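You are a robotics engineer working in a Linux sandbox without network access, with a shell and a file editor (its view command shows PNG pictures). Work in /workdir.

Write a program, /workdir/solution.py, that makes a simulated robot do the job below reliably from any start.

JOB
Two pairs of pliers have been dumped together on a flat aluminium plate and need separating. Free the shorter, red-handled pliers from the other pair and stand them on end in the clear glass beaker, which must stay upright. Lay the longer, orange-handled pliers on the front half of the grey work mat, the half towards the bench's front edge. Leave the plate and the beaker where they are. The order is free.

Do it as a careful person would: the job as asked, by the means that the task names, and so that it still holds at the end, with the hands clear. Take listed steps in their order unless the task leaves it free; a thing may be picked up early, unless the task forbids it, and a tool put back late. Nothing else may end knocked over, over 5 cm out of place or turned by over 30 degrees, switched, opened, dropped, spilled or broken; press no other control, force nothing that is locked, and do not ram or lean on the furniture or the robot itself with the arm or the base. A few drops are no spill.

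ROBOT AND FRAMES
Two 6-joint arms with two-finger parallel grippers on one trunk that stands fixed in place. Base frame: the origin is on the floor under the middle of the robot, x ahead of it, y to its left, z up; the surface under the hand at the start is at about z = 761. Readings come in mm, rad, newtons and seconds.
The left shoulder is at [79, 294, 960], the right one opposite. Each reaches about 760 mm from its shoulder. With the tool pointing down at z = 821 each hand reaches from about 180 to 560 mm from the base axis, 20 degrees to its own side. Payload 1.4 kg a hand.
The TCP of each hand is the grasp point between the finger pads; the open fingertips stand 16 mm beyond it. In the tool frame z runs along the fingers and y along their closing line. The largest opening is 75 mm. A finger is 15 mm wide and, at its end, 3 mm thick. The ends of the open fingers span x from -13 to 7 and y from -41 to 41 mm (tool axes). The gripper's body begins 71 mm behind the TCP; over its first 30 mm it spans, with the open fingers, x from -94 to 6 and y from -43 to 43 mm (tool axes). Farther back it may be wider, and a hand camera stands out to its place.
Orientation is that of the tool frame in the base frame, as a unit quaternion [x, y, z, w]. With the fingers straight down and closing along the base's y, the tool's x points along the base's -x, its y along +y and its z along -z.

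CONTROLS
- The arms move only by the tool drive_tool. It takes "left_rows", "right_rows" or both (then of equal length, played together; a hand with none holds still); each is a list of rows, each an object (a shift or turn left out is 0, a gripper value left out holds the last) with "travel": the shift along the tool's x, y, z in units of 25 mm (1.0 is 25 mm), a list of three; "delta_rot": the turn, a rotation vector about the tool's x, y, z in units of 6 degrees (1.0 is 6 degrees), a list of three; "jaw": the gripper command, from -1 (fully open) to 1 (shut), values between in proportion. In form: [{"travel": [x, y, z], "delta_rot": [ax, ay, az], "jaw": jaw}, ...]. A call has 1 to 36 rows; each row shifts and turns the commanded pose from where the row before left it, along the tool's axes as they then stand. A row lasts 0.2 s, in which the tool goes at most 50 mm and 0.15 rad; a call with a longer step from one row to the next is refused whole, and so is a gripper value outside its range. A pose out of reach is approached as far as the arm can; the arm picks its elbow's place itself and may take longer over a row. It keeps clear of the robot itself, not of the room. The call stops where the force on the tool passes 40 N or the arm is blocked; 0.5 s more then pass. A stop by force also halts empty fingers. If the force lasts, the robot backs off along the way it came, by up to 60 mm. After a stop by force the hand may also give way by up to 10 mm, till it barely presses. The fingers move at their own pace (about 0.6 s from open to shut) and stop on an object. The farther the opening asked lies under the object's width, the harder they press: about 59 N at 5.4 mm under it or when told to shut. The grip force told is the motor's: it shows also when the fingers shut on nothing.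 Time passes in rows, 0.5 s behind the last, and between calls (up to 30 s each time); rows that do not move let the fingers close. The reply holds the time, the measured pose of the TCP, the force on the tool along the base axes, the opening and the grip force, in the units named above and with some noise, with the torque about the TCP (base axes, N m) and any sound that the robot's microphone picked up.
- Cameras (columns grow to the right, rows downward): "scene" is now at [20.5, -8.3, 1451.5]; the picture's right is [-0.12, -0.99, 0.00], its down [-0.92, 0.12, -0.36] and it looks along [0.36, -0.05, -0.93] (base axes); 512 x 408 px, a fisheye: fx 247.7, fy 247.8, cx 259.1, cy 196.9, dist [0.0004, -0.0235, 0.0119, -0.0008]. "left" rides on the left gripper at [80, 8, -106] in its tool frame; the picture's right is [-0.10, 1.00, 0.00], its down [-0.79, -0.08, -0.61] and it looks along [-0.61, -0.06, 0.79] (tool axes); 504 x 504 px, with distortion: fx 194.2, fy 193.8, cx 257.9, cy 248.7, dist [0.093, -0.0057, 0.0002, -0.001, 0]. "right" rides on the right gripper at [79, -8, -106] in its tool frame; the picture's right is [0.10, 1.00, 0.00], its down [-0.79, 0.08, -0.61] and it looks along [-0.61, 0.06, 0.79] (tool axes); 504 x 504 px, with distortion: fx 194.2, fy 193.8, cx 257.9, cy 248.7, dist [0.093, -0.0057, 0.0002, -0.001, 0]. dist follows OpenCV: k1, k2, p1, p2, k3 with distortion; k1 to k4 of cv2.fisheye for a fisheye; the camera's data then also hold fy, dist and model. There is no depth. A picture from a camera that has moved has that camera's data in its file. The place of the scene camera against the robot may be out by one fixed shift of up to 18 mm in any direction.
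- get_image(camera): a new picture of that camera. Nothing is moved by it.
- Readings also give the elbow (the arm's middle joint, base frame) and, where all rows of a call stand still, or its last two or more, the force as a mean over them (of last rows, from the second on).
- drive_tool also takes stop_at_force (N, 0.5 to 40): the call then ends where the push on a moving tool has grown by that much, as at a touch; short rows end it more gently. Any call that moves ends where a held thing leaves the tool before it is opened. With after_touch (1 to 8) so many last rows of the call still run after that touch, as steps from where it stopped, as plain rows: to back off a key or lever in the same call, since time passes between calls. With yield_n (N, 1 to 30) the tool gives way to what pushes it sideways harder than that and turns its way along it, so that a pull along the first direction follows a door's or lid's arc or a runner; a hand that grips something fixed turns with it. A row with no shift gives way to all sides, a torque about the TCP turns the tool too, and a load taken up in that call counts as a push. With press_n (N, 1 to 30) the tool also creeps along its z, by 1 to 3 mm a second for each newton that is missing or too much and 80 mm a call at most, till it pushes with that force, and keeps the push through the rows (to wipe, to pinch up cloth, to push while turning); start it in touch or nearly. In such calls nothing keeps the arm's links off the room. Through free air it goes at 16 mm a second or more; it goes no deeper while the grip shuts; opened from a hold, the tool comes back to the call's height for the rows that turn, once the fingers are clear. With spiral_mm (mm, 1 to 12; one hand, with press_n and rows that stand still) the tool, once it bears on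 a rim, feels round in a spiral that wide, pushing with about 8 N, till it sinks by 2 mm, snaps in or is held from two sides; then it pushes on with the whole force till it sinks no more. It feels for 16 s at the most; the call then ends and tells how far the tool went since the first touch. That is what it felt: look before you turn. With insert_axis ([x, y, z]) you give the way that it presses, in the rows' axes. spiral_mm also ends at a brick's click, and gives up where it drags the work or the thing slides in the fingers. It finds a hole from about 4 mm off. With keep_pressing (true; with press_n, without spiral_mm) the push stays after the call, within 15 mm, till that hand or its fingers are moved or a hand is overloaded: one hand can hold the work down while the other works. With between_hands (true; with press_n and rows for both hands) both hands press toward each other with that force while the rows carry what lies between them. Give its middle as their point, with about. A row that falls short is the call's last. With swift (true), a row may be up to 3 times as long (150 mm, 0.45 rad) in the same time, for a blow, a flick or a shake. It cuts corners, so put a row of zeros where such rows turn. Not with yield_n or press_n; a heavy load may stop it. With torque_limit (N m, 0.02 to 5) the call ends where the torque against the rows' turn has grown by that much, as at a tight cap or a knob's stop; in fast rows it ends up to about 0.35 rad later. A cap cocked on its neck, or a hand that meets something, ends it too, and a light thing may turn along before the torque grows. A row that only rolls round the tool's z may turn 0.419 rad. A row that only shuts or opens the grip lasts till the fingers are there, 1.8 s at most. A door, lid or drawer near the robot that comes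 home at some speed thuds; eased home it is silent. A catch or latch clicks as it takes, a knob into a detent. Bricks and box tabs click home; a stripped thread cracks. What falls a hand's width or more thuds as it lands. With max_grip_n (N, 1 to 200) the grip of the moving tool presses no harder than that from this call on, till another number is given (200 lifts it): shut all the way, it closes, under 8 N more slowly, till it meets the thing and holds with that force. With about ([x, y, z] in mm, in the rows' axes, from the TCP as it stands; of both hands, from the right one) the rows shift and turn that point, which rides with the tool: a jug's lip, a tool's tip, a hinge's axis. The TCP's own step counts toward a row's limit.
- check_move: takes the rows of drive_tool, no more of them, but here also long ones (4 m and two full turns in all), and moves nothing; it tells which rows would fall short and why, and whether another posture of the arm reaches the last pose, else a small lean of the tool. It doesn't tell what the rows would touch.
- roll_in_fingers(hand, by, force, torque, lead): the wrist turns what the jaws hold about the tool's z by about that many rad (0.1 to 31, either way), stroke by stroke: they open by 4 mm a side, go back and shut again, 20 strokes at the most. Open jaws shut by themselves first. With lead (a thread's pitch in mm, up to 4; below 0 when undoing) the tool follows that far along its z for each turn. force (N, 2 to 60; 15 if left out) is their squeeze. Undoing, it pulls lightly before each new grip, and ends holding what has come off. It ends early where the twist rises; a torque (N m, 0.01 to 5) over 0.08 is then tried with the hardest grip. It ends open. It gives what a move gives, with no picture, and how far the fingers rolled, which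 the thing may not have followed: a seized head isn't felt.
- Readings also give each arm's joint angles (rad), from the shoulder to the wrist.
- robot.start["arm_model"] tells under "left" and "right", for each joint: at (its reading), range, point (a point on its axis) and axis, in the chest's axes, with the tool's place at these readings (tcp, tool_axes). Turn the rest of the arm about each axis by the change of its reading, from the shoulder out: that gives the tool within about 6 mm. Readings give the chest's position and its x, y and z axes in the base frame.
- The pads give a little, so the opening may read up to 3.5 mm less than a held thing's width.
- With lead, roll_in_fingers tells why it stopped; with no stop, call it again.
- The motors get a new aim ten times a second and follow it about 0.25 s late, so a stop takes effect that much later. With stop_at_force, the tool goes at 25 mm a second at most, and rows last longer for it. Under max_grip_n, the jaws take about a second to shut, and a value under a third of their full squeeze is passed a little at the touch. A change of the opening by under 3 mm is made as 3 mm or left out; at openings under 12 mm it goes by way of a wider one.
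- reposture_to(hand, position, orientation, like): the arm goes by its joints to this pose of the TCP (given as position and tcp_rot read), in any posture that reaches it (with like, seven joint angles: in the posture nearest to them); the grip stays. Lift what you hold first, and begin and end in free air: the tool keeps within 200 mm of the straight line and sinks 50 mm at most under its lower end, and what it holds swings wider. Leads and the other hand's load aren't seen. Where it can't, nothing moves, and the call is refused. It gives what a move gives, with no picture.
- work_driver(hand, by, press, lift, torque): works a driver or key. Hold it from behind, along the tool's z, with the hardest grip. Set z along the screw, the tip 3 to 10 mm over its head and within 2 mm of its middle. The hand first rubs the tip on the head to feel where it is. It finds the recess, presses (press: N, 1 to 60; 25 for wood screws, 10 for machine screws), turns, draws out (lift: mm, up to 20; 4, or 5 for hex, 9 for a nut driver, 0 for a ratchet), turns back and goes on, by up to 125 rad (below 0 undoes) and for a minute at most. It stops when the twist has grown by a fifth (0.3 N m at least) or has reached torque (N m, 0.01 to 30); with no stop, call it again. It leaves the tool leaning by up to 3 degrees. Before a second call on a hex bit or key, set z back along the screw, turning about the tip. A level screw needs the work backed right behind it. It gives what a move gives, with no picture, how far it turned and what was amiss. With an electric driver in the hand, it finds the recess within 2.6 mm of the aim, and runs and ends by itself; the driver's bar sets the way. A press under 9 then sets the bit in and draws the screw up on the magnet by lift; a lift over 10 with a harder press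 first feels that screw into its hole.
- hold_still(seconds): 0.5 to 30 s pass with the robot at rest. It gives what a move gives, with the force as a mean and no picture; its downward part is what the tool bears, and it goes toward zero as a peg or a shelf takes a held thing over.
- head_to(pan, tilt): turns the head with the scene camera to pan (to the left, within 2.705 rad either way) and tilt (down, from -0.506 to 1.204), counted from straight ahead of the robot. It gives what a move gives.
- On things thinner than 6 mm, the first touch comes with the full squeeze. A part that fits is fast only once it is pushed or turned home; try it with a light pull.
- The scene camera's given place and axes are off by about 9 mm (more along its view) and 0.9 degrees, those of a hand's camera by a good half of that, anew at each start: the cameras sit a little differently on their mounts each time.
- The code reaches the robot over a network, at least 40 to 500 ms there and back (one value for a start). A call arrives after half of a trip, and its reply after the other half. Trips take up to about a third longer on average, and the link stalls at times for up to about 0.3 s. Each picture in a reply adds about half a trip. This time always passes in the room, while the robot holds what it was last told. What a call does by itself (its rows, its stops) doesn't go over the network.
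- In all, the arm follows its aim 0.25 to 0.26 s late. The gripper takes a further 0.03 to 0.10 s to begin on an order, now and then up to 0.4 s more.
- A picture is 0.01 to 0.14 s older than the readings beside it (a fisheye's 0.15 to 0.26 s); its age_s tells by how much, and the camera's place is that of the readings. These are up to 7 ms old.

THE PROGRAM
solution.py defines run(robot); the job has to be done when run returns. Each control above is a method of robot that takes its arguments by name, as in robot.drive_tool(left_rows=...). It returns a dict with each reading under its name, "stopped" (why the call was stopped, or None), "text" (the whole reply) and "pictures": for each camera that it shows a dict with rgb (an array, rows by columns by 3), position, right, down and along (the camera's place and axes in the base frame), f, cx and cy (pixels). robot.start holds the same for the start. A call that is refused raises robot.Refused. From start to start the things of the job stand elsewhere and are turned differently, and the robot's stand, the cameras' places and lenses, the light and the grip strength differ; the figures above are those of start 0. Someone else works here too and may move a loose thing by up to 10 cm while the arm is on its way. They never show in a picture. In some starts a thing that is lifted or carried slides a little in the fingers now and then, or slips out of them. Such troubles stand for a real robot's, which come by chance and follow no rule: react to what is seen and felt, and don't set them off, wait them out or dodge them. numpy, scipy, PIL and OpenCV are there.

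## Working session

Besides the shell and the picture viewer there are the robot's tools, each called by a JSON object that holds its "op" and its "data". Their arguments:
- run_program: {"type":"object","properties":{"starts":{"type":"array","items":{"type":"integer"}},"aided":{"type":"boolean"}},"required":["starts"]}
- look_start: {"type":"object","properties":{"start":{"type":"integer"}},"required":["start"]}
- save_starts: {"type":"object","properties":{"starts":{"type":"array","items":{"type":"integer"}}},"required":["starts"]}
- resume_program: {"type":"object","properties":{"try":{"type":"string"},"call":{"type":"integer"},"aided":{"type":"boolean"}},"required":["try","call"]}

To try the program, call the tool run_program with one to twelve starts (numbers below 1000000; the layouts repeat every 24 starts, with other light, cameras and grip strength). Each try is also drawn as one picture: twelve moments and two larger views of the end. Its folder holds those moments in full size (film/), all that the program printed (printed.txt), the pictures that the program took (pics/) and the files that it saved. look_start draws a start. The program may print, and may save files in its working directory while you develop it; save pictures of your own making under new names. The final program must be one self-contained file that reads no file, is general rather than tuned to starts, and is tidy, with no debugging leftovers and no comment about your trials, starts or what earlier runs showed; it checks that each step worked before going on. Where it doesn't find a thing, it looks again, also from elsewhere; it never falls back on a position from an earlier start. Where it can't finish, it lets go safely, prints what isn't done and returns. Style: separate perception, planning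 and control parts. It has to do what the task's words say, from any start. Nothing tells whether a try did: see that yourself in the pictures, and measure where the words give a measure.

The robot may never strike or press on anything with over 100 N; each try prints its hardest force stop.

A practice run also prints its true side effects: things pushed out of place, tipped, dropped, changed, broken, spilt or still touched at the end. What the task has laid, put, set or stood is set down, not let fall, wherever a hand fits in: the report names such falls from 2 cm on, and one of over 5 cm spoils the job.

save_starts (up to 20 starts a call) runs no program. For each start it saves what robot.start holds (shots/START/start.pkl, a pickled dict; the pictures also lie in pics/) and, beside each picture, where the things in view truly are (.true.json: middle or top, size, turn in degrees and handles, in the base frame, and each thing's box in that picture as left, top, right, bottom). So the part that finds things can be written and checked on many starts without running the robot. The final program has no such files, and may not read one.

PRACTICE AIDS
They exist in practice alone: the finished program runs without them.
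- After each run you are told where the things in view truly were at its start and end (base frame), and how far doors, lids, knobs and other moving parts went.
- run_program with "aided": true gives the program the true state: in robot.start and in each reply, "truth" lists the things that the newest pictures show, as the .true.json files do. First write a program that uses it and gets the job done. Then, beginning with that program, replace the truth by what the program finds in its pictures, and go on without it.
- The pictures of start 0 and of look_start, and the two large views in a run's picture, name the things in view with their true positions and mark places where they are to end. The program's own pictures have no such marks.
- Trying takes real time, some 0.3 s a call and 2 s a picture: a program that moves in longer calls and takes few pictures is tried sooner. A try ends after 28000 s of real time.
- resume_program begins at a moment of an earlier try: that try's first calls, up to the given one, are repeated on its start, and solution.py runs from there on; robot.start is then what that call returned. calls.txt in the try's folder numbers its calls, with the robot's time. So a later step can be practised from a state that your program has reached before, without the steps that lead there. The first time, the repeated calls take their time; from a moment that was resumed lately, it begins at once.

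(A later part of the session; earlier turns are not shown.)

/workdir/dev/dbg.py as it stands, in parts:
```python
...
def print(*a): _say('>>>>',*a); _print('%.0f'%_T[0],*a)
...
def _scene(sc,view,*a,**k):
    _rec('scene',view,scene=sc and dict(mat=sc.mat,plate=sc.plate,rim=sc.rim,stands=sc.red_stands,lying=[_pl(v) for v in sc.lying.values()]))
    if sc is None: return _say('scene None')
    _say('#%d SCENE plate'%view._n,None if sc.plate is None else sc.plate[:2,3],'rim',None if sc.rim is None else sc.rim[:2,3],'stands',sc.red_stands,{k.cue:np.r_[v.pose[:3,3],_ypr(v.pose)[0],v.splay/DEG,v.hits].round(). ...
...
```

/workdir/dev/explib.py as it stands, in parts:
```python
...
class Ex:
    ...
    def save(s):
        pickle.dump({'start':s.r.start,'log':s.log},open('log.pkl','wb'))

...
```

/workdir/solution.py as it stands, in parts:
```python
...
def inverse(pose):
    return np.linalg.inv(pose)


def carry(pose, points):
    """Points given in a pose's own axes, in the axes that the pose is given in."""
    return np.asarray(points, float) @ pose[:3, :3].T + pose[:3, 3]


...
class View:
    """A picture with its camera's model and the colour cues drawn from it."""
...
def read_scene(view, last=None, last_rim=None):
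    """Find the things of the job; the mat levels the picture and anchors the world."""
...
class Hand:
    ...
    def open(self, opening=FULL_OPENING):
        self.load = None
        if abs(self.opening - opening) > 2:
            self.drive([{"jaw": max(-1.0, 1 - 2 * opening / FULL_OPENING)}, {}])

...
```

{"op": "run_program", "data": {"starts": [142,143,144,145,146,147,148,149,150,151,152,153]}}

```text
start 142: the program ran to its end; ended at 224 s after 170 calls; force stops 0; side effects: none; picture: runs/064_start142/film.png
truly, at the start (base frame, mm): pliers middle [420.0, 35.0, 789.0], turned -91.0 degrees; water pump pliers middle [420.0, 29.0, 777.0], turned -90.0 degrees; grey work mat top [630.0, 165.0, 762.0], turned -90.0 degrees; lab beaker middle [331.0, -209.0, 808.0], turned 9.0 degrees; aluminium cooling plate middle [420.0, 30.0, 765.0], turned -90.0 degrees; nail brush middle [560.0, -185.0, 778.0], turned -85.0 degrees; cotton swab middle [595.0, -95.0, 764.0], turned -10.0 degrees; battery cell middle [582.0, 506.0, 799.0], turned -90.0 degrees; cell rack middle [565.0, 540.0, 776.0], turned -90.0 degrees; battery cell middle [582.0, 574.0, 799.0], turned -20.0 degrees; battery pack middle [620.0, 425.0, 816.0], turned 60.0 degrees; cotton swab middle [646.0, -172.0, 763.0], turned -3.0 degrees; cotton swab middle [642.0, -194.0, 763.0], turned 4.0 degrees; led board middle [650.0, -85.0, 764.0], turned -90.0 degrees; big fan flashlight cooling fan middle [587.0, 189.0, 940.0], turned to -0.0 degrees (shut 0.0, open 360.0); fine tweezers arm middle [684.0, -104.0, 765.0], turned to -0.0 degrees (shut 0.0, open 2.0)
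truly, at the end (base frame, mm): pliers middle [345.0, -203.0, 849.0], turned -148.0 degrees; beaker top [333.0, -209.0, 765.0], turned 9.0 degrees; water pump pliers middle [570.0, 244.0, 770.0], turned -92.0 degrees; grey work mat top [630.0, 165.0, 762.0], turned -90.0 degrees; lab beaker middle [331.0, -209.0, 808.0], turned 9.0 degrees; battery cell middle [582.0, 506.0, 799.0], turned -90.0 degrees; cell rack middle [565.0, 540.0, 776.0], turned -90.0 degrees; battery pack middle [620.0, 425.0, 816.0], turned 60.0 degrees; battery cell middle [582.0, 574.0, 799.0], turned -20.0 degrees; solder spool middle [591.0, -296.0, 782.0], turned -60.0 degrees; soldering iron cord middle [593.0, -500.0, 767.0]; big fan flashlight middle [623.0, 178.0, 882.0], turned 73.0 degrees
truly, parts that move: big fan flashlight cooling fan turns from 0 (shut) to 360 (open) degrees: -0 at the start, -0 to -0 on the way, -0 at the end; fine tweezers arm turns from 0 (shut) to 2 (open) degrees: -0 at the start, -0 to -0 on the way, -0 at the end; big fan flashlight button slides from 0 (shut) to 1 (open) mm: -0 at the start, -0 to -0 on the way, -0 at the end; black tweezers arm turns from 0 (shut) to 4 (open) degrees: -0 at the start, -0 to -0 on the way, -0 at the end
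Setback: the orange pliers have slipped out of the fingers.
Setback: the orange pliers have slipped out of the fingers.

start 143: the program ran to its end; ended at 195 s after 120 calls; force stops 0; side effects: none; picture: runs/064_start143/film.png
truly, at the start (base frame, mm): pliers middle [420.0, 35.0, 789.0], turned -91.0 degrees; beaker top [395.0, -165.0, 765.0], turned -118.0 degrees; water pump pliers middle [420.0, 29.0, 777.0], turned -90.0 degrees; grey work mat top [630.0, 165.0, 762.0], turned -90.0 degrees; lab beaker middle [396.0, -164.0, 808.0], turned -118.0 degrees; aluminium cooling plate middle [420.0, 30.0, 765.0], turned -90.0 degrees; big fan flashlight button middle [590.0, 188.0, 910.0], slid to -0.0 (shut 0.0, open 1.0); big fan flashlight middle [623.0, 178.0, 882.0], turned 73.0 degrees; nail brush middle [560.0, -185.0, 778.0], turned -85.0 degrees; cotton swab middle [595.0, -95.0, 764.0], turned -10.0 degrees
truly, at the end (base frame, mm): pliers middle [408.0, -159.0, 850.0], turned -111.0 degrees; beaker top [395.0, -165.0, 765.0], turned -118.0 degrees; water pump pliers middle [571.0, 215.0, 770.0], turned -92.0 degrees; grey work mat top [630.0, 165.0, 762.0], turned -90.0 degrees; lab beaker middle [396.0, -164.0, 808.0], turned -118.0 degrees; battery cell middle [582.0, 506.0, 799.0], turned -90.0 degrees; cell rack middle [565.0, 540.0, 776.0], turned -90.0 degrees; battery pack middle [620.0, 425.0, 816.0], turned 60.0 degrees; battery cell middle [582.0, 574.0, 799.0], turned -20.0 degrees; solder spool middle [591.0, -296.0, 782.0], turned -60.0 degrees; soldering iron cord middle [593.0, -500.0, 767.0]; big fan flashlight middle [623.0, 178.0, 882.0], turned 73.0 degrees
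truly, parts that move: big fan flashlight button slides from 0 (shut) to 1 (open) mm: -0 at the start, -0 to -0 on the way, -0 at the end; fine tweezers arm turns from 0 (shut) to 2 (open) degrees: -0 at the start, -0 to -0 on the way, -0 at the end; big fan flashlight cooling fan turns from 0 (shut) to 360 (open) degrees: -0 at the start, -0 to -0 on the way, -0 at the end; black tweezers arm turns from 0 (shut) to 4 (open) degrees: -0 at the start, -0 to -0 on the way, -0 at the end

start 144: the program ran to its end; ended at 184 s after 117 calls; force stops 0; side effects: none; picture: runs/064_start144/film.png
truly, at the start (base frame, mm): pliers middle [320.0, 85.0, 789.0], turned -91.0 degrees; beaker top [352.0, -191.0, 765.0], turned -6.0 degrees; water pump pliers middle [320.0, 79.0, 777.0], turned -90.0 degrees; grey work mat top [530.0, 215.0, 762.0], turned -90.0 degrees; lab beaker middle [350.0, -191.0, 808.0], turned -6.0 degrees; nail brush middle [460.0, -135.0, 778.0], turned -85.0 degrees; aluminium cooling plate middle [320.0, 80.0, 765.0], turned -90.0 degrees; big fan flashlight button middle [490.0, 238.0, 910.0], slid to -0.0 (shut 0.0, open 1.0); cotton swab middle [495.0, -45.0, 764.0], turned -10.0 degrees; solder spool middle [491.0, -246.0, 782.0], turned -60.0 degrees; big fan flashlight middle [523.0, 228.0, 882.0], turned 73.0 degrees; cotton swab middle [542.0, -144.0, 763.0], turned 4.0 degrees; cotton swab middle [546.0, -122.0, 763.0], turned -3.0 degrees; led board middle [550.0, -35.0, 764.0], turned -90.0 degrees; fine tweezers arm middle [584.0, -54.0, 765.0], turned to -0.0 degrees (shut 0.0, open 2.0); led board middle [590.0, -220.0, 762.0], turned -10.0 degrees
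truly, at the end (base frame, mm): pliers middle [366.0, -186.0, 851.0], turned -122.0 degrees; beaker top [352.0, -191.0, 765.0], turned -6.0 degrees; water pump pliers middle [482.0, 116.0, 770.0], turned -82.0 degrees; grey work mat top [530.0, 215.0, 762.0], turned -90.0 degrees; big fan flashlight middle [523.0, 228.0, 882.0], turned 73.0 degrees; lab beaker middle [350.0, -191.0, 808.0], turned -6.0 degrees; battery pack middle [520.0, 475.0, 816.0], turned 60.0 degrees; battery cell middle [482.0, 556.0, 799.0], turned -90.0 degrees; soldering iron cord middle [493.0, -450.0, 767.0]; alcohol bottle cap middle [475.0, -685.0, 894.0], turned -80.0 degrees; cell rack middle [465.0, 590.0, 776.0], turned -90.0 degrees; solder spool middle [491.0, -246.0, 782.0], turned -60.0 degrees; soldering iron middle [594.0, -330.0, 807.0], turned 0.0 degrees; alcohol bottle middle [475.0, -685.0, 830.0], turned -80.0 degrees; big fan flashlight tail cap middle [524.0, 228.0, 772.0], turned 73.0 degrees; aluminium cooling plate middle [321.0, 80.0, 765.0], turned -90.0 degrees
truly, parts that move: big fan flashlight button slides from 0 (shut) to 1 (open) mm: -0 at the start, -0 to -0 on the way, -0 at the end; fine tweezers arm turns from 0 (shut) to 2 (open) degrees: -0 at the start, -0 to -0 on the way, -0 at the end; solder station heat dial turns from -120 (shut) to 120 (open) degrees: -120 at the start, -120 to -120 on the way, -120 at the end; big fan flashlight cooling fan turns from 0 (shut) to 360 (open) degrees: -0 at the start, -0 to -0 on the way, -0 at the end

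start 145: the program ran to its end; ended at 208 s after 129 calls; force stops 0; side effects: none; picture: runs/064_start145/film.png
truly, at the start (base frame, mm): pliers middle [420.0, 35.0, 789.0], turned -91.0 degrees; beaker top [321.0, -173.0, 765.0], turned 106.0 degrees; water pump pliers middle [420.0, 29.0, 777.0], turned -90.0 degrees; grey work mat top [630.0, 165.0, 762.0], turned -90.0 degrees; lab beaker middle [321.0, -175.0, 808.0], turned 106.0 degrees; aluminium cooling plate middle [420.0, 30.0, 765.0], turned -90.0 degrees; nail brush middle [560.0, -185.0, 778.0], turned -85.0 degrees; cotton swab middle [595.0, -95.0, 764.0], turned -10.0 degrees; battery cell middle [582.0, 506.0, 799.0], turned -90.0 degrees; cell rack middle [565.0, 540.0, 776.0], turned -90.0 degrees; battery cell middle [582.0, 574.0, 799.0], turned -20.0 degrees; battery pack middle [620.0, 425.0, 816.0], turned 60.0 degrees; cotton swab middle [642.0, -194.0, 763.0], turned 4.0 degrees; cotton swab middle [646.0, -172.0, 763.0], turned -3.0 degrees; led board middle [650.0, -85.0, 764.0], turned -90.0 degrees; big fan flashlight cooling fan middle [587.0, 189.0, 940.0], turned to -0.0 degrees (shut 0.0, open 360.0)
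truly, at the end (base frame, mm): pliers middle [333.0, -181.0, 851.0], turned -174.0 degrees; beaker top [321.0, -173.0, 765.0], turned 107.0 degrees; water pump pliers middle [567.0, 109.0, 770.0], turned -88.0 degrees; grey work mat top [630.0, 165.0, 762.0], turned -90.0 degrees; lab beaker middle [322.0, -175.0, 808.0], turned 107.0 degrees; battery cell middle [582.0, 506.0, 799.0], turned -90.0 degrees; cell rack middle [565.0, 540.0, 776.0], turned -90.0 degrees; battery pack middle [620.0, 425.0, 816.0], turned 60.0 degrees; battery cell middle [582.0, 574.0, 799.0], turned -20.0 degrees; solder spool middle [591.0, -296.0, 782.0], turned -60.0 degrees; soldering iron cord middle [593.0, -500.0, 767.0]; big fan flashlight middle [623.0, 178.0, 882.0], turned 73.0 degrees
truly, parts that move: big fan flashlight cooling fan turns from 0 (shut) to 360 (open) degrees: -0 at the start, -0 to -0 on the way, -0 at the end; fine tweezers arm turns from 0 (shut) to 2 (open) degrees: -0 at the start, -0 to -0 on the way, -0 at the end; big fan flashlight button slides from 0 (shut) to 1 (open) mm: -0 at the start, -0 to -0 on the way, -0 at the end
Setback: the orange pliers are not where they were.

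start 146: the program ran to its end; ended at 292 s after 175 calls; force stops 0; side effects: none; picture: runs/064_start146/film.png
truly, at the start (base frame, mm): pliers middle [320.0, 135.0, 789.0], turned -91.0 degrees; beaker top [383.0, -226.0, 765.0], turned 64.0 degrees; water pump pliers middle [320.0, 129.0, 777.0], turned -90.0 degrees; grey work mat top [530.0, 265.0, 762.0], turned -90.0 degrees; big fan flashlight middle [523.0, 278.0, 882.0], turned 73.0 degrees; lab beaker middle [382.0, -228.0, 808.0], turned 64.0 degrees; nail brush middle [460.0, -85.0, 778.0], turned -85.0 degrees; aluminium cooling plate middle [320.0, 130.0, 765.0], turned -90.0 degrees; solder spool middle [491.0, -196.0, 782.0], turned -60.0 degrees; cotton swab middle [495.0, 5.0, 764.0], turned -10.0 degrees; cotton swab middle [542.0, -94.0, 763.0], turned 4.0 degrees; cotton swab middle [546.0, -72.0, 763.0], turned -3.0 degrees; big fan flashlight tail cap middle [524.0, 278.0, 772.0], turned 73.0 degrees; led board middle [550.0, 15.0, 764.0], turned -90.0 degrees; fine tweezers arm middle [584.0, -4.0, 765.0], turned to -0.0 degrees (shut 0.0, open 2.0); led board middle [590.0, -170.0, 762.0], turned -10.0 degrees
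truly, at the end (base frame, mm): pliers middle [386.0, -213.0, 848.0], turned -77.0 degrees; beaker top [383.0, -227.0, 765.0], turned 64.0 degrees; water pump pliers middle [478.0, 180.0, 770.0], turned 96.0 degrees; grey work mat top [530.0, 265.0, 762.0], turned -90.0 degrees; big fan flashlight middle [523.0, 278.0, 882.0], turned 73.0 degrees; lab beaker middle [382.0, -228.0, 808.0], turned 64.0 degrees; alcohol bottle cap middle [475.0, -635.0, 894.0], turned -80.0 degrees; soldering iron cord middle [493.0, -400.0, 767.0]; battery pack middle [520.0, 525.0, 816.0], turned 60.0 degrees; alcohol bottle middle [475.0, -635.0, 830.0], turned -80.0 degrees; battery cell middle [482.0, 606.0, 799.0], turned -90.0 degrees; aluminium cooling plate middle [321.0, 129.0, 765.0], turned -90.0 degrees; big fan flashlight tail cap middle [524.0, 278.0, 772.0], turned 73.0 degrees; cell rack middle [465.0, 640.0, 776.0], turned -90.0 degrees; solder spool middle [491.0, -196.0, 782.0], turned -60.0 degrees; soldering iron middle [594.0, -280.0, 807.0], turned 0.0 degrees
truly, parts that move: fine tweezers arm turns from 0 (shut) to 2 (open) degrees: -0 at the start, -0 to -0 on the way, -0 at the end; solder station heat dial turns from -120 (shut) to 120 (open) degrees: -120 at the start, -120 to -120 on the way, -120 at the end; solder station power switch turns from -12 (shut) to 12 (open) degrees: -12 at the start, -12 to -12 on the way, -12 at the end; big fan flashlight button slides from 0 (shut) to 1 (open) mm: -0 at the start, -0 to -0 on the way, -0 at the end; big fan flashlight cooling fan turns from 0 (shut) to 360 (open) degrees: -0 at the start, -0 to -0 on the way, -0 at the end
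Setback: the red pliers have slipped out of the fingers.
Setback: the red pliers have slipped out of the fingers.
Setback: the orange pliers have slipped out of the fingers.

start 147: the program ran to its end; ended at 148 s after 103 calls; force stops 0; side effects: none; picture: runs/064_start147/film.png
truly, at the start (base frame, mm): pliers middle [320.0, 135.0, 789.0], turned -91.0 degrees; beaker top [315.0, -146.0, 765.0], turned 155.0 degrees; water pump pliers middle [320.0, 129.0, 777.0], turned -90.0 degrees; grey work mat top [530.0, 265.0, 762.0], turned -90.0 degrees; lab beaker middle [317.0, -147.0, 808.0], turned 155.0 degrees; aluminium cooling plate middle [320.0, 130.0, 765.0], turned -90.0 degrees; big fan flashlight button middle [490.0, 288.0, 910.0], slid to -0.0 (shut 0.0, open 1.0); nail brush middle [460.0, -85.0, 778.0], turned -85.0 degrees; big fan flashlight middle [523.0, 278.0, 882.0], turned 73.0 degrees; cotton swab middle [495.0, 5.0, 764.0], turned -10.0 degrees; solder spool middle [491.0, -196.0, 782.0], turned -60.0 degrees; cotton swab middle [542.0, -94.0, 763.0], turned 4.0 degrees; cotton swab middle [546.0, -72.0, 763.0], turned -3.0 degrees; big fan flashlight tail cap middle [524.0, 278.0, 772.0], turned 73.0 degrees; led board middle [550.0, 15.0, 764.0], turned -90.0 degrees; fine tweezers arm middle [584.0, -4.0, 765.0], turned to -0.0 degrees (shut 0.0, open 2.0)
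truly, at the end (base frame, mm): pliers middle [330.0, -141.0, 850.0], turned -126.0 degrees; beaker top [315.0, -146.0, 765.0], turned 155.0 degrees; water pump pliers middle [471.0, 206.0, 770.0], turned 92.0 degrees; grey work mat top [530.0, 265.0, 762.0], turned -90.0 degrees; big fan flashlight middle [523.0, 278.0, 882.0], turned 73.0 degrees; alcohol bottle cap middle [475.0, -635.0, 894.0], turned -80.0 degrees; soldering iron cord middle [493.0, -400.0, 767.0]; lab beaker middle [317.0, -147.0, 808.0], turned 155.0 degrees; battery pack middle [520.0, 525.0, 816.0], turned 60.0 degrees; alcohol bottle middle [475.0, -635.0, 830.0], turned -80.0 degrees; battery cell middle [482.0, 606.0, 799.0], turned -90.0 degrees; aluminium cooling plate middle [320.0, 130.0, 765.0], turned -90.0 degrees; big fan flashlight tail cap middle [524.0, 278.0, 772.0], turned 73.0 degrees; cell rack middle [465.0, 640.0, 776.0], turned -90.0 degrees; solder spool middle [491.0, -196.0, 782.0], turned -60.0 degrees; soldering iron middle [594.0, -280.0, 807.0], turned 0.0 degrees
truly, parts that move: big fan flashlight button slides from 0 (shut) to 1 (open) mm: -0 at the start, -0 to -0 on the way, -0 at the end; fine tweezers arm turns from 0 (shut) to 2 (open) degrees: -0 at the start, -0 to -0 on the way, -0 at the end; solder station heat dial turns from -120 (shut) to 120 (open) degrees: -120 at the start, -120 to -120 on the way, -120 at the end; big fan flashlight cooling fan turns from 0 (shut) to 360 (open) degrees: -0 at the start, -0 to -0 on the way, -0 at the end

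start 148: the program ran to its end; ended at 200 s after 141 calls; force stops 0; side effects: none; picture: runs/064_start148/film.png
truly, at the start (base frame, mm): pliers middle [370.0, 35.0, 789.0], turned -91.0 degrees; beaker top [412.0, -258.0, 765.0], turned -101.0 degrees; water pump pliers middle [370.0, 29.0, 777.0], turned -90.0 degrees; grey work mat top [580.0, 165.0, 762.0], turned -90.0 degrees; lab beaker middle [412.0, -256.0, 808.0], turned -101.0 degrees; aluminium cooling plate middle [370.0, 30.0, 765.0], turned -90.0 degrees; nail brush middle [510.0, -185.0, 778.0], turned -85.0 degrees; big fan flashlight button middle [540.0, 188.0, 910.0], slid to -0.0 (shut 0.0, open 1.0); big fan flashlight middle [573.0, 178.0, 882.0], turned 73.0 degrees; cotton swab middle [545.0, -95.0, 764.0], turned -10.0 degrees; solder spool middle [541.0, -296.0, 782.0], turned -60.0 degrees; cotton swab middle [592.0, -194.0, 763.0], turned 4.0 degrees; cotton swab middle [596.0, -172.0, 763.0], turned -3.0 degrees; led board middle [600.0, -85.0, 764.0], turned -90.0 degrees; big fan flashlight tail cap middle [574.0, 178.0, 772.0], turned 73.0 degrees; fine tweezers arm middle [634.0, -104.0, 765.0], turned to -0.0 degrees (shut 0.0, open 2.0)
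truly, at the end (base frame, mm): pliers middle [418.0, -246.0, 849.0], turned -97.0 degrees; beaker top [413.0, -260.0, 765.0], turned -100.0 degrees; water pump pliers middle [525.0, 111.0, 770.0], turned 93.0 degrees; grey work mat top [580.0, 165.0, 762.0], turned -90.0 degrees; lab beaker middle [413.0, -258.0, 808.0], turned -100.0 degrees; battery cell middle [532.0, 506.0, 799.0], turned -90.0 degrees; battery pack middle [570.0, 425.0, 816.0], turned 60.0 degrees; cell rack middle [515.0, 540.0, 776.0], turned -90.0 degrees; solder spool middle [541.0, -296.0, 782.0], turned -60.0 degrees; battery cell middle [532.0, 574.0, 799.0], turned -20.0 degrees; soldering iron cord middle [543.0, -500.0, 767.0]; big fan flashlight middle [573.0, 178.0, 882.0], turned 73.0 degrees; nail brush middle [510.0, -185.0, 778.0], turned -85.0 degrees; soldering iron middle [644.0, -380.0, 807.0], turned 0.0 degrees
truly, parts that move: big fan flashlight button slides from 0 (shut) to 1 (open) mm: -0 at the start, -0 to -0 on the way, -0 at the end; fine tweezers arm turns from 0 (shut) to 2 (open) degrees: -0 at the start, -0 to -0 on the way, -0 at the end; big fan flashlight cooling fan turns from 0 (shut) to 360 (open) degrees: -0 at the start, -0 to -0 on the way, -0 at the end; charger lid turns from 0 (shut) to 105 (open) degrees: -0 at the start, -0 to -0 on the way, -0 at the end
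Setback: the orange pliers have slipped out of the fingers.

start 149: the program ran to its end; ended at 273 s after 163 calls; force stops 0; side effects: none; picture: runs/064_start149/film.png
truly, at the start (base frame, mm): pliers middle [370.0, 85.0, 789.0], turned -91.0 degrees; beaker top [338.0, -135.0, 765.0], turned 69.0 degrees; water pump pliers middle [370.0, 79.0, 777.0], turned -90.0 degrees; grey work mat top [580.0, 215.0, 762.0], turned -90.0 degrees; lab beaker middle [337.0, -137.0, 808.0], turned 69.0 degrees; aluminium cooling plate middle [370.0, 80.0, 765.0], turned -90.0 degrees; big fan flashlight button middle [540.0, 238.0, 910.0], slid to -0.0 (shut 0.0, open 1.0); nail brush middle [510.0, -135.0, 778.0], turned -85.0 degrees; big fan flashlight middle [573.0, 228.0, 882.0], turned 73.0 degrees; cotton swab middle [545.0, -45.0, 764.0], turned -10.0 degrees; solder spool middle [541.0, -246.0, 782.0], turned -60.0 degrees; cotton swab middle [592.0, -144.0, 763.0], turned 4.0 degrees; cotton swab middle [596.0, -122.0, 763.0], turned -3.0 degrees; led board middle [600.0, -35.0, 764.0], turned -90.0 degrees; big fan flashlight tail cap middle [574.0, 228.0, 772.0], turned 73.0 degrees; fine tweezers arm middle [634.0, -54.0, 765.0], turned to -0.0 degrees (shut 0.0, open 2.0)
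truly, at the end (base frame, mm): pliers middle [349.0, -129.0, 849.0], turned -137.0 degrees; beaker top [338.0, -135.0, 765.0], turned 69.0 degrees; water pump pliers middle [528.0, 99.0, 770.0], turned -83.0 degrees; grey work mat top [580.0, 215.0, 762.0], turned -90.0 degrees; lab beaker middle [337.0, -137.0, 808.0], turned 69.0 degrees; big fan flashlight middle [573.0, 228.0, 882.0], turned 73.0 degrees; battery pack middle [570.0, 475.0, 816.0], turned 60.0 degrees; battery cell middle [532.0, 556.0, 799.0], turned -90.0 degrees; soldering iron cord middle [543.0, -450.0, 767.0]; alcohol bottle cap middle [525.0, -685.0, 894.0], turned -80.0 degrees; solder spool middle [541.0, -246.0, 782.0], turned -60.0 degrees; cell rack middle [515.0, 590.0, 776.0], turned -90.0 degrees; battery cell middle [532.0, 624.0, 799.0], turned -20.0 degrees; soldering iron middle [644.0, -330.0, 807.0], turned 0.0 degrees; aluminium cooling plate middle [370.0, 80.0, 765.0], turned -90.0 degrees; alcohol bottle middle [525.0, -685.0, 830.0], turned -80.0 degrees
truly, parts that move: big fan flashlight button slides from 0 (shut) to 1 (open) mm: -0 at the start, -0 to -0 on the way, -0 at the end; fine tweezers arm turns from 0 (shut) to 2 (open) degrees: -0 at the start, -0 to -0 on the way, -0 at the end; big fan flashlight cooling fan turns from 0 (shut) to 360 (open) degrees: -0 at the start, -0 to -0 on the way, -0 at the end
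Setback: the orange pliers are not where they were.

start 150: the program ran to its end; ended at 163 s after 104 calls; force stops 0; side effects: none; picture: runs/064_start150/film.png
truly, at the start (base frame, mm): pliers middle [370.0, 85.0, 789.0], turned -91.0 degrees; beaker top [293.0, -127.0, 765.0], turned -137.0 degrees; water pump pliers middle [370.0, 79.0, 777.0], turned -90.0 degrees; grey work mat top [580.0, 215.0, 762.0], turned -90.0 degrees; lab beaker middle [294.0, -126.0, 808.0], turned -137.0 degrees; big fan flashlight button middle [540.0, 238.0, 910.0], slid to -0.0 (shut 0.0, open 1.0); aluminium cooling plate middle [370.0, 80.0, 765.0], turned -90.0 degrees; big fan flashlight middle [573.0, 228.0, 882.0], turned 73.0 degrees; nail brush middle [510.0, -135.0, 778.0], turned -85.0 degrees; big fan flashlight tail cap middle [574.0, 228.0, 772.0], turned 73.0 degrees; cotton swab middle [545.0, -45.0, 764.0], turned -10.0 degrees; solder spool middle [541.0, -246.0, 782.0], turned -60.0 degrees; cotton swab middle [592.0, -144.0, 763.0], turned 4.0 degrees; cotton swab middle [596.0, -122.0, 763.0], turned -3.0 degrees; led board middle [600.0, -35.0, 764.0], turned -90.0 degrees; battery pack middle [570.0, 475.0, 816.0], turned 60.0 degrees
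truly, at the end (base frame, mm): pliers middle [307.0, -132.0, 850.0], turned -153.0 degrees; water pump pliers middle [521.0, 159.0, 770.0], turned 93.0 degrees; grey work mat top [580.0, 215.0, 762.0], turned -90.0 degrees; lab beaker middle [294.0, -126.0, 808.0], turned -137.0 degrees; big fan flashlight middle [573.0, 228.0, 882.0], turned 73.0 degrees; battery pack middle [570.0, 475.0, 816.0], turned 60.0 degrees; battery cell middle [532.0, 556.0, 799.0], turned -90.0 degrees; soldering iron cord middle [543.0, -450.0, 767.0]; alcohol bottle cap middle [525.0, -685.0, 894.0], turned -80.0 degrees; cell rack middle [515.0, 590.0, 776.0], turned -90.0 degrees; solder spool middle [541.0, -246.0, 782.0], turned -60.0 degrees; battery cell middle [532.0, 624.0, 799.0], turned -20.0 degrees; alcohol bottle middle [525.0, -685.0, 830.0], turned -80.0 degrees; aluminium cooling plate middle [370.0, 80.0, 765.0], turned -90.0 degrees; soldering iron middle [644.0, -330.0, 807.0], turned 0.0 degrees
truly, parts that move: big fan flashlight button slides from 0 (shut) to 1 (open) mm: -0 at the start, -0 to -0 on the way, -0 at the end; fine tweezers arm turns from 0 (shut) to 2 (open) degrees: -0 at the start, -0 to -0 on the way, -0 at the end; big fan flashlight cooling fan turns from 0 (shut) to 360 (open) degrees: -0 at the start, -0 to -0 on the way, -0 at the end

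start 151: the program ran to its end; ended at 257 s after 141 calls; force stops 0; side effects: none; picture: runs/064_start151/film.png
truly, at the start (base frame, mm): pliers middle [320.0, 35.0, 789.0], turned -91.0 degrees; beaker top [271.0, -194.0, 765.0], turned -42.0 degrees; water pump pliers middle [320.0, 29.0, 777.0], turned -90.0 degrees; grey work mat top [530.0, 165.0, 762.0], turned -90.0 degrees; lab beaker middle [270.0, -193.0, 808.0], turned -42.0 degrees; nail brush middle [460.0, -185.0, 778.0], turned -85.0 degrees; aluminium cooling plate middle [320.0, 30.0, 765.0], turned -90.0 degrees; solder spool middle [491.0, -296.0, 782.0], turned -60.0 degrees; cotton swab middle [495.0, -95.0, 764.0], turned -10.0 degrees; cotton swab middle [542.0, -194.0, 763.0], turned 4.0 degrees; cotton swab middle [546.0, -172.0, 763.0], turned -3.0 degrees; big fan flashlight middle [523.0, 178.0, 882.0], turned 73.0 degrees; led board middle [550.0, -85.0, 764.0], turned -90.0 degrees; fine tweezers arm middle [584.0, -104.0, 765.0], turned to -0.0 degrees (shut 0.0, open 2.0); led board middle [590.0, -270.0, 762.0], turned -10.0 degrees; soldering iron middle [594.0, -380.0, 807.0], turned 0.0 degrees
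truly, at the end (base frame, mm): pliers middle [283.0, -185.0, 849.0], turned -139.0 degrees; beaker top [271.0, -194.0, 765.0], turned -42.0 degrees; water pump pliers middle [508.0, 57.0, 770.0], turned 112.0 degrees; grey work mat top [530.0, 165.0, 762.0], turned -90.0 degrees; lab beaker middle [270.0, -193.0, 808.0], turned -42.0 degrees; battery cell middle [482.0, 506.0, 799.0], turned -90.0 degrees; battery pack middle [520.0, 425.0, 816.0], turned 60.0 degrees; cell rack middle [465.0, 540.0, 776.0], turned -90.0 degrees; solder spool middle [491.0, -296.0, 782.0], turned -60.0 degrees; battery cell middle [482.0, 574.0, 799.0], turned -20.0 degrees; big fan flashlight middle [523.0, 178.0, 882.0], turned 73.0 degrees; soldering iron cord middle [493.0, -500.0, 767.0]; soldering iron middle [594.0, -380.0, 807.0], turned 0.0 degrees; nail brush middle [460.0, -185.0, 778.0], turned -85.0 degrees; charger lid middle [588.0, 580.0, 871.0], turned to -0.0 degrees (shut 0.0, open 105.0); alcohol bottle cap middle [475.0, -735.0, 894.0], turned -80.0 degrees
truly, parts that move: fine tweezers arm turns from 0 (shut) to 2 (open) degrees: -0 at the start, -0 to -0 on the way, -0 at the end; charger go key slides from 0 (shut) to 2 (open) mm: -0 at the start, -0 to -0 on the way, -0 at the end; charger lid turns from 0 (shut) to 105 (open) degrees: -0 at the start, -0 to -0 on the way, -0 at the end; big fan flashlight button slides from 0 (shut) to 1 (open) mm: -0 at the start, -0 to -0 on the way, -0 at the end
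Setback: the orange pliers have slipped out of the fingers.

start 152: the program ran to its end; ended at 150 s after 110 calls; force stops 0; side effects: none; picture: runs/064_start152/film.png
truly, at the start (base frame, mm): pliers middle [370.0, 35.0, 789.0], turned -91.0 degrees; beaker top [381.0, -206.0, 765.0], turned 113.0 degrees; water pump pliers middle [370.0, 29.0, 777.0], turned -90.0 degrees; grey work mat top [580.0, 165.0, 762.0], turned -90.0 degrees; lab beaker middle [382.0, -208.0, 808.0], turned 113.0 degrees; nail brush middle [510.0, -185.0, 778.0], turned -85.0 degrees; solder spool middle [541.0, -296.0, 782.0], turned -60.0 degrees; aluminium cooling plate middle [370.0, 30.0, 765.0], turned -90.0 degrees; cotton swab middle [592.0, -194.0, 763.0], turned 4.0 degrees; cotton swab middle [596.0, -172.0, 763.0], turned -3.0 degrees; led board middle [600.0, -85.0, 764.0], turned -90.0 degrees; soldering iron middle [644.0, -380.0, 807.0], turned 0.0 degrees; led board middle [640.0, -270.0, 762.0], turned -10.0 degrees; big fan flashlight middle [573.0, 178.0, 882.0], turned 73.0 degrees; fine tweezers arm middle [634.0, -104.0, 765.0], turned to -0.0 degrees (shut 0.0, open 2.0); led board middle [680.0, -220.0, 762.0], turned -50.0 degrees
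truly, at the end (base frame, mm): pliers middle [391.0, -197.0, 850.0], turned -122.0 degrees; beaker top [381.0, -206.0, 765.0], turned 113.0 degrees; water pump pliers middle [533.0, 43.0, 770.0], turned 100.0 degrees; grey work mat top [580.0, 165.0, 762.0], turned -90.0 degrees; lab beaker middle [382.0, -208.0, 808.0], turned 113.0 degrees; battery cell middle [532.0, 506.0, 799.0], turned -90.0 degrees; battery pack middle [570.0, 425.0, 816.0], turned 60.0 degrees; cell rack middle [515.0, 540.0, 776.0], turned -90.0 degrees; solder spool middle [541.0, -296.0, 782.0], turned -60.0 degrees; battery cell middle [532.0, 574.0, 799.0], turned -20.0 degrees; big fan flashlight middle [573.0, 178.0, 882.0], turned 73.0 degrees; soldering iron cord middle [543.0, -500.0, 767.0]; nail brush middle [510.0, -185.0, 778.0], turned -85.0 degrees; soldering iron middle [644.0, -380.0, 807.0], turned 0.0 degrees; charger lid middle [638.0, 580.0, 871.0], turned to -0.0 degrees (shut 0.0, open 105.0)
truly, parts that move: fine tweezers arm turns from 0 (shut) to 2 (open) degrees: -0 at the start, -0 to -0 on the way, -0 at the end; charger go key slides from 0 (shut) to 2 (open) mm: -0 at the start, -0 to -0 on the way, -0 at the end; charger lid turns from 0 (shut) to 105 (open) degrees: -0 at the start, -0 to -0 on the way, -0 at the end; big fan flashlight button slides from 0 (shut) to 1 (open) mm: -0 at the start, -0 to -0 on the way, -0 at the end

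start 153: the program ran to its end; ended at 153 s after 111 calls; force stops 0; side effects: none; picture: runs/064_start153/film.png
truly, at the start (base frame, mm): pliers middle [370.0, 135.0, 789.0], turned -91.0 degrees; beaker top [305.0, -120.0, 765.0], turned -64.0 degrees; water pump pliers middle [370.0, 129.0, 777.0], turned -90.0 degrees; grey work mat top [580.0, 265.0, 762.0], turned -90.0 degrees; lab beaker middle [304.0, -118.0, 808.0], turned -64.0 degrees; aluminium cooling plate middle [370.0, 130.0, 765.0], turned -90.0 degrees; big fan flashlight button middle [540.0, 288.0, 910.0], slid to -0.0 (shut 0.0, open 1.0); nail brush middle [510.0, -85.0, 778.0], turned -85.0 degrees; big fan flashlight middle [573.0, 278.0, 882.0], turned 73.0 degrees; solder spool middle [541.0, -196.0, 782.0], turned -60.0 degrees; cotton swab middle [545.0, 5.0, 764.0], turned -10.0 degrees; big fan flashlight tail cap middle [574.0, 278.0, 772.0], turned 73.0 degrees; cotton swab middle [592.0, -94.0, 763.0], turned 4.0 degrees; cotton swab middle [596.0, -72.0, 763.0], turned -3.0 degrees; led board middle [600.0, 15.0, 764.0], turned -90.0 degrees; soldering iron middle [644.0, -280.0, 807.0], turned 0.0 degrees
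truly, at the end (base frame, mm): pliers middle [319.0, -114.0, 851.0], turned -117.0 degrees; beaker top [305.0, -120.0, 765.0], turned -64.0 degrees; water pump pliers middle [520.0, 180.0, 770.0], turned 93.0 degrees; grey work mat top [580.0, 265.0, 762.0], turned -90.0 degrees; big fan flashlight middle [573.0, 278.0, 882.0], turned 73.0 degrees; lab beaker middle [304.0, -118.0, 808.0], turned -64.0 degrees; alcohol bottle cap middle [525.0, -635.0, 894.0], turned -80.0 degrees; soldering iron cord middle [543.0, -400.0, 767.0]; battery pack middle [570.0, 525.0, 816.0], turned 60.0 degrees; aluminium cooling plate middle [370.0, 130.0, 765.0], turned -90.0 degrees; battery cell middle [532.0, 606.0, 799.0], turned -90.0 degrees; alcohol bottle middle [525.0, -635.0, 830.0], turned -80.0 degrees; big fan flashlight tail cap middle [574.0, 278.0, 772.0], turned 73.0 degrees; cell rack middle [515.0, 640.0, 776.0], turned -90.0 degrees; solder spool middle [541.0, -196.0, 782.0], turned -60.0 degrees; soldering iron middle [644.0, -280.0, 807.0], turned 0.0 degrees
truly, parts that move: big fan flashlight button slides from 0 (shut) to 1 (open) mm: -0 at the start, -0 to -0 on the way, -0 at the end; solder station heat dial turns from -120 (shut) to 120 (open) degrees: -120 at the start, -120 to -120 on the way, -120 at the end; fine tweezers arm turns from 0 (shut) to 2 (open) degrees: -0 at the start, -0 to -0 on the way, -0 at the end; big fan flashlight cooling fan turns from 0 (shut) to 360 (open) degrees: -0 at the start, -0 to -0 on the way, -0 at the end
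```

```bash
cd /workdir; grep -n "MAT_SIZE\s*=" -A3 src/*.py; grep -n "ORANGE\s*=" -B22 -A12 src/p1a_perception.py | head -120; python3 dev/endfilm.py 064; cat runs/064_start151/printed.txt; ls runs/064_start151/pics | tr '\n' ' '
```

```text
src/p0_base.py:30:MAT_SIZE = (368.5, 594.0)
src/p0_base.py-31-PLATE_SIZE = (130.0, 240.0)
src/p0_base.py-32-RIM_RADIUS = 34.0
src/p0_base.py-33-RIM_Z = BENCH_Z + 93.5
245-                           for x in np.linspace(self.end, self.collar, 6) for side in (-1, 1)])
246-        head = self.footprint[self.footprint[:, 0] >= self.collar]
247-        return [np.vstack([part + self.HALF_THICKNESS * UP, part - self.HALF_THICKNESS * UP])
248-                for part in (head, handle, handle * (1, -1, 1))]
249-
250-    @cached_property
251-    def rods(self):
252-        """Points along the middle of the shut pair's handles and jaws."""
253-        x = np.arange(self.end + 5, self.tip, 4.0)
254-        y = np.where(x < self.collar, self.spread(x),
255-                     np.interp(x, *np.transpose(self.head)) - self.HALF_THICKNESS)
256-        return np.vstack([np.column_stack([x, side * y, 0 * x]) for side in (1, -1)])
257-
258-    @cached_property
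259-    def footprint(self):
260-        """Points along the shut pair's outer edges and middle."""
261-        handles = [(x, self.width(x) / 2) for x in np.linspace(self.end, self.collar, 8)]
262-        return np.array([(x, side * half, 0) for x, half in handles + self.head for side in (-1, 0, 1)])
263-
264-
265-RED = Pliers("red", end=-50.6, collar=51.2, pivot=81.5, spread=(20.3, 20.8, 20.3, 17.7, 13.2),
266-             radius=(6.1, 6.4, 6.4, 6.8, 8.5), head=[(75, 14), (100, 12), (122, 7)])
267:ORANGE = Pliers("orange", end=-80.3, collar=87.6, pivot=117.0, spread=(21.7, 22.5, 22.1, 19.0, 13.7),
268-                radius=(6.2, 6.4, 6.2, 7.0, 9.0), head=[(112, 20), (137, 25), (162, 24)])
269-PLATE = Outline.rectangle(PLATE_SIZE, 6)
270-MAT = Outline.rectangle(MAT_SIZE, 10)
271-RIM = Outline.ring(RIM_RADIUS)
272-
273-
274-@dataclass
275-class Placed:
276-    """A shape at a pose, and how well a picture bears that out."""
277-
278-    shape: object
279-    pose: np.ndarray
Setback: the orange pliers have slipped out of the fingers.
000_left.json 000_left.png 000_right.json 000_right.png 000_scene.json 000_scene.png 005_scene.json 005_scene.png 008_left.json 008_left.png 010_left.json 010_left.png 017_left.json 017_left.png 021_left.json 021_left.png 028_left.json 028_left.png 033_left.json 033_left.png 038_left.json 038_left.png 043_left.json 043_left.png 046_left.json 046_left.png 059_left.json 059_left.png 068_scene.json 068_scene.png 071_right.json 071_right.png 078_right.json 078_right.png 085_right.json 085_right.png 092_right.json 092_right.png 108_scene.json 108_scene.png 112_right.json 112_right.png 115_right.json 115_right.png 121_right.json 121_right.png 127_right.json 127_right.png 139_right.json 139_right.png 143_right.json 143_right.png 149_right.json 149_right.png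 153_right.json 153_right.png 161_right.json 161_right.png 170_scene.json 170_scene.png 
```

View /workdir/runs/064_start151/film.png

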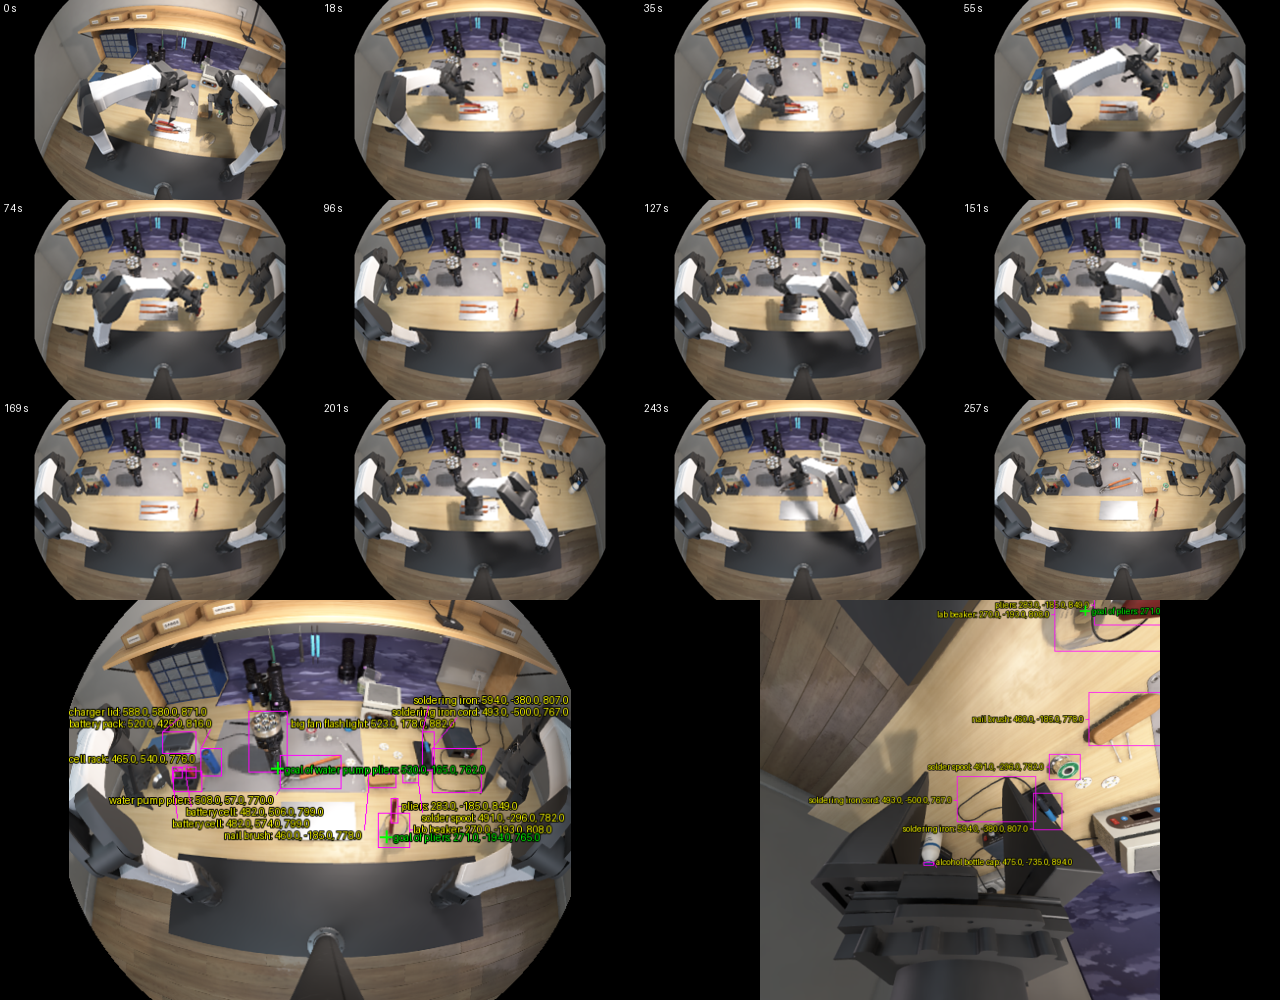

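```bash
cd /workdir; cat > dev/t_end.py <<'E'
import sys, glob, json, numpy as np, importlib.util
from PIL import Image, ImageDraw
spec=importlib.util.spec_from_file_location('s','/workdir/solution.py'); S=importlib.util.module_from_spec(spec); sys.modules['s']=S; spec.loader.exec_module(S)
def load(f):
    d=json.load(open(f[:-4]+'.json')); d['rgb']=np.array(Image.open(f).convert('RGB')); return d
ims=[]
for run in sorted(glob.glob(f'/workdir/runs/{sys.argv[1]}_start*')):
    f=sorted(glob.glob(run+'/pics/*_scene.png'))[-1]
    v=S.View(load(f)); sc=S.read_scene(v,None,None)
    o=sc.lying.get(S.ORANGE)
    x,y,_=S.carry(S.inverse(sc.mat),o.footprint).T
    print(run[-3:],'mat centre',sc.mat[:2,3].round(),'orange x in mat',round(x.min()),round(x.max()),'y',round(y.min()),round(y.max()),'stands',sc.red_stands)
    im=Image.open(f).convert('RGB').crop((120,70,380,240)).resize((520,340),Image.LANCZOS)
    dr=ImageDraw.Draw(im); dr.text((4,4),run[-3:],fill='yellow')
    ims.append(im)
M=Image.new('RGB',(520*3,340*((len(ims)+2)//3)))
for i,im in enumerate(ims): M.paste(im,(i%3*520,i//3*340))
M.save('/workdir/dev/b.png')
E
python3 dev/t_end.py 064
```

```text
142 mat centre [720. 164.] orange x in mat -167 -106 y -46 198 stands True
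143 mat centre [711. 164.] orange x in mat -167 -105 y -75 169 stands True
144 mat centre [590. 203.] orange x in mat -171 -87 y -223 24 stands False
145 mat centre [703. 165.] orange x in mat -174 -114 y -177 66 stands True
146 mat centre [634. 260.] orange x in mat -166 -92 y -205 41 stands False
147 mat centre [605. 258.] orange x in mat -166 -108 y -177 66 stands False
148 mat centre [653. 163.] orange x in mat -163 -103 y -174 70 stands False
149 mat centre [666. 213.] orange x in mat -173 -91 y -239 8 stands True
150 mat centre [670. 212.] orange x in mat -167 -107 y -177 67 stands True
151 mat centre [631. 151.] orange x in mat -170 -31 y -230 14 stands True
152 mat centre [668. 158.] orange x in mat -172 -77 y -245 3 stands True
153 mat centre [654. 271.] orange x in mat -168 -108 y -206 38 stands True
```

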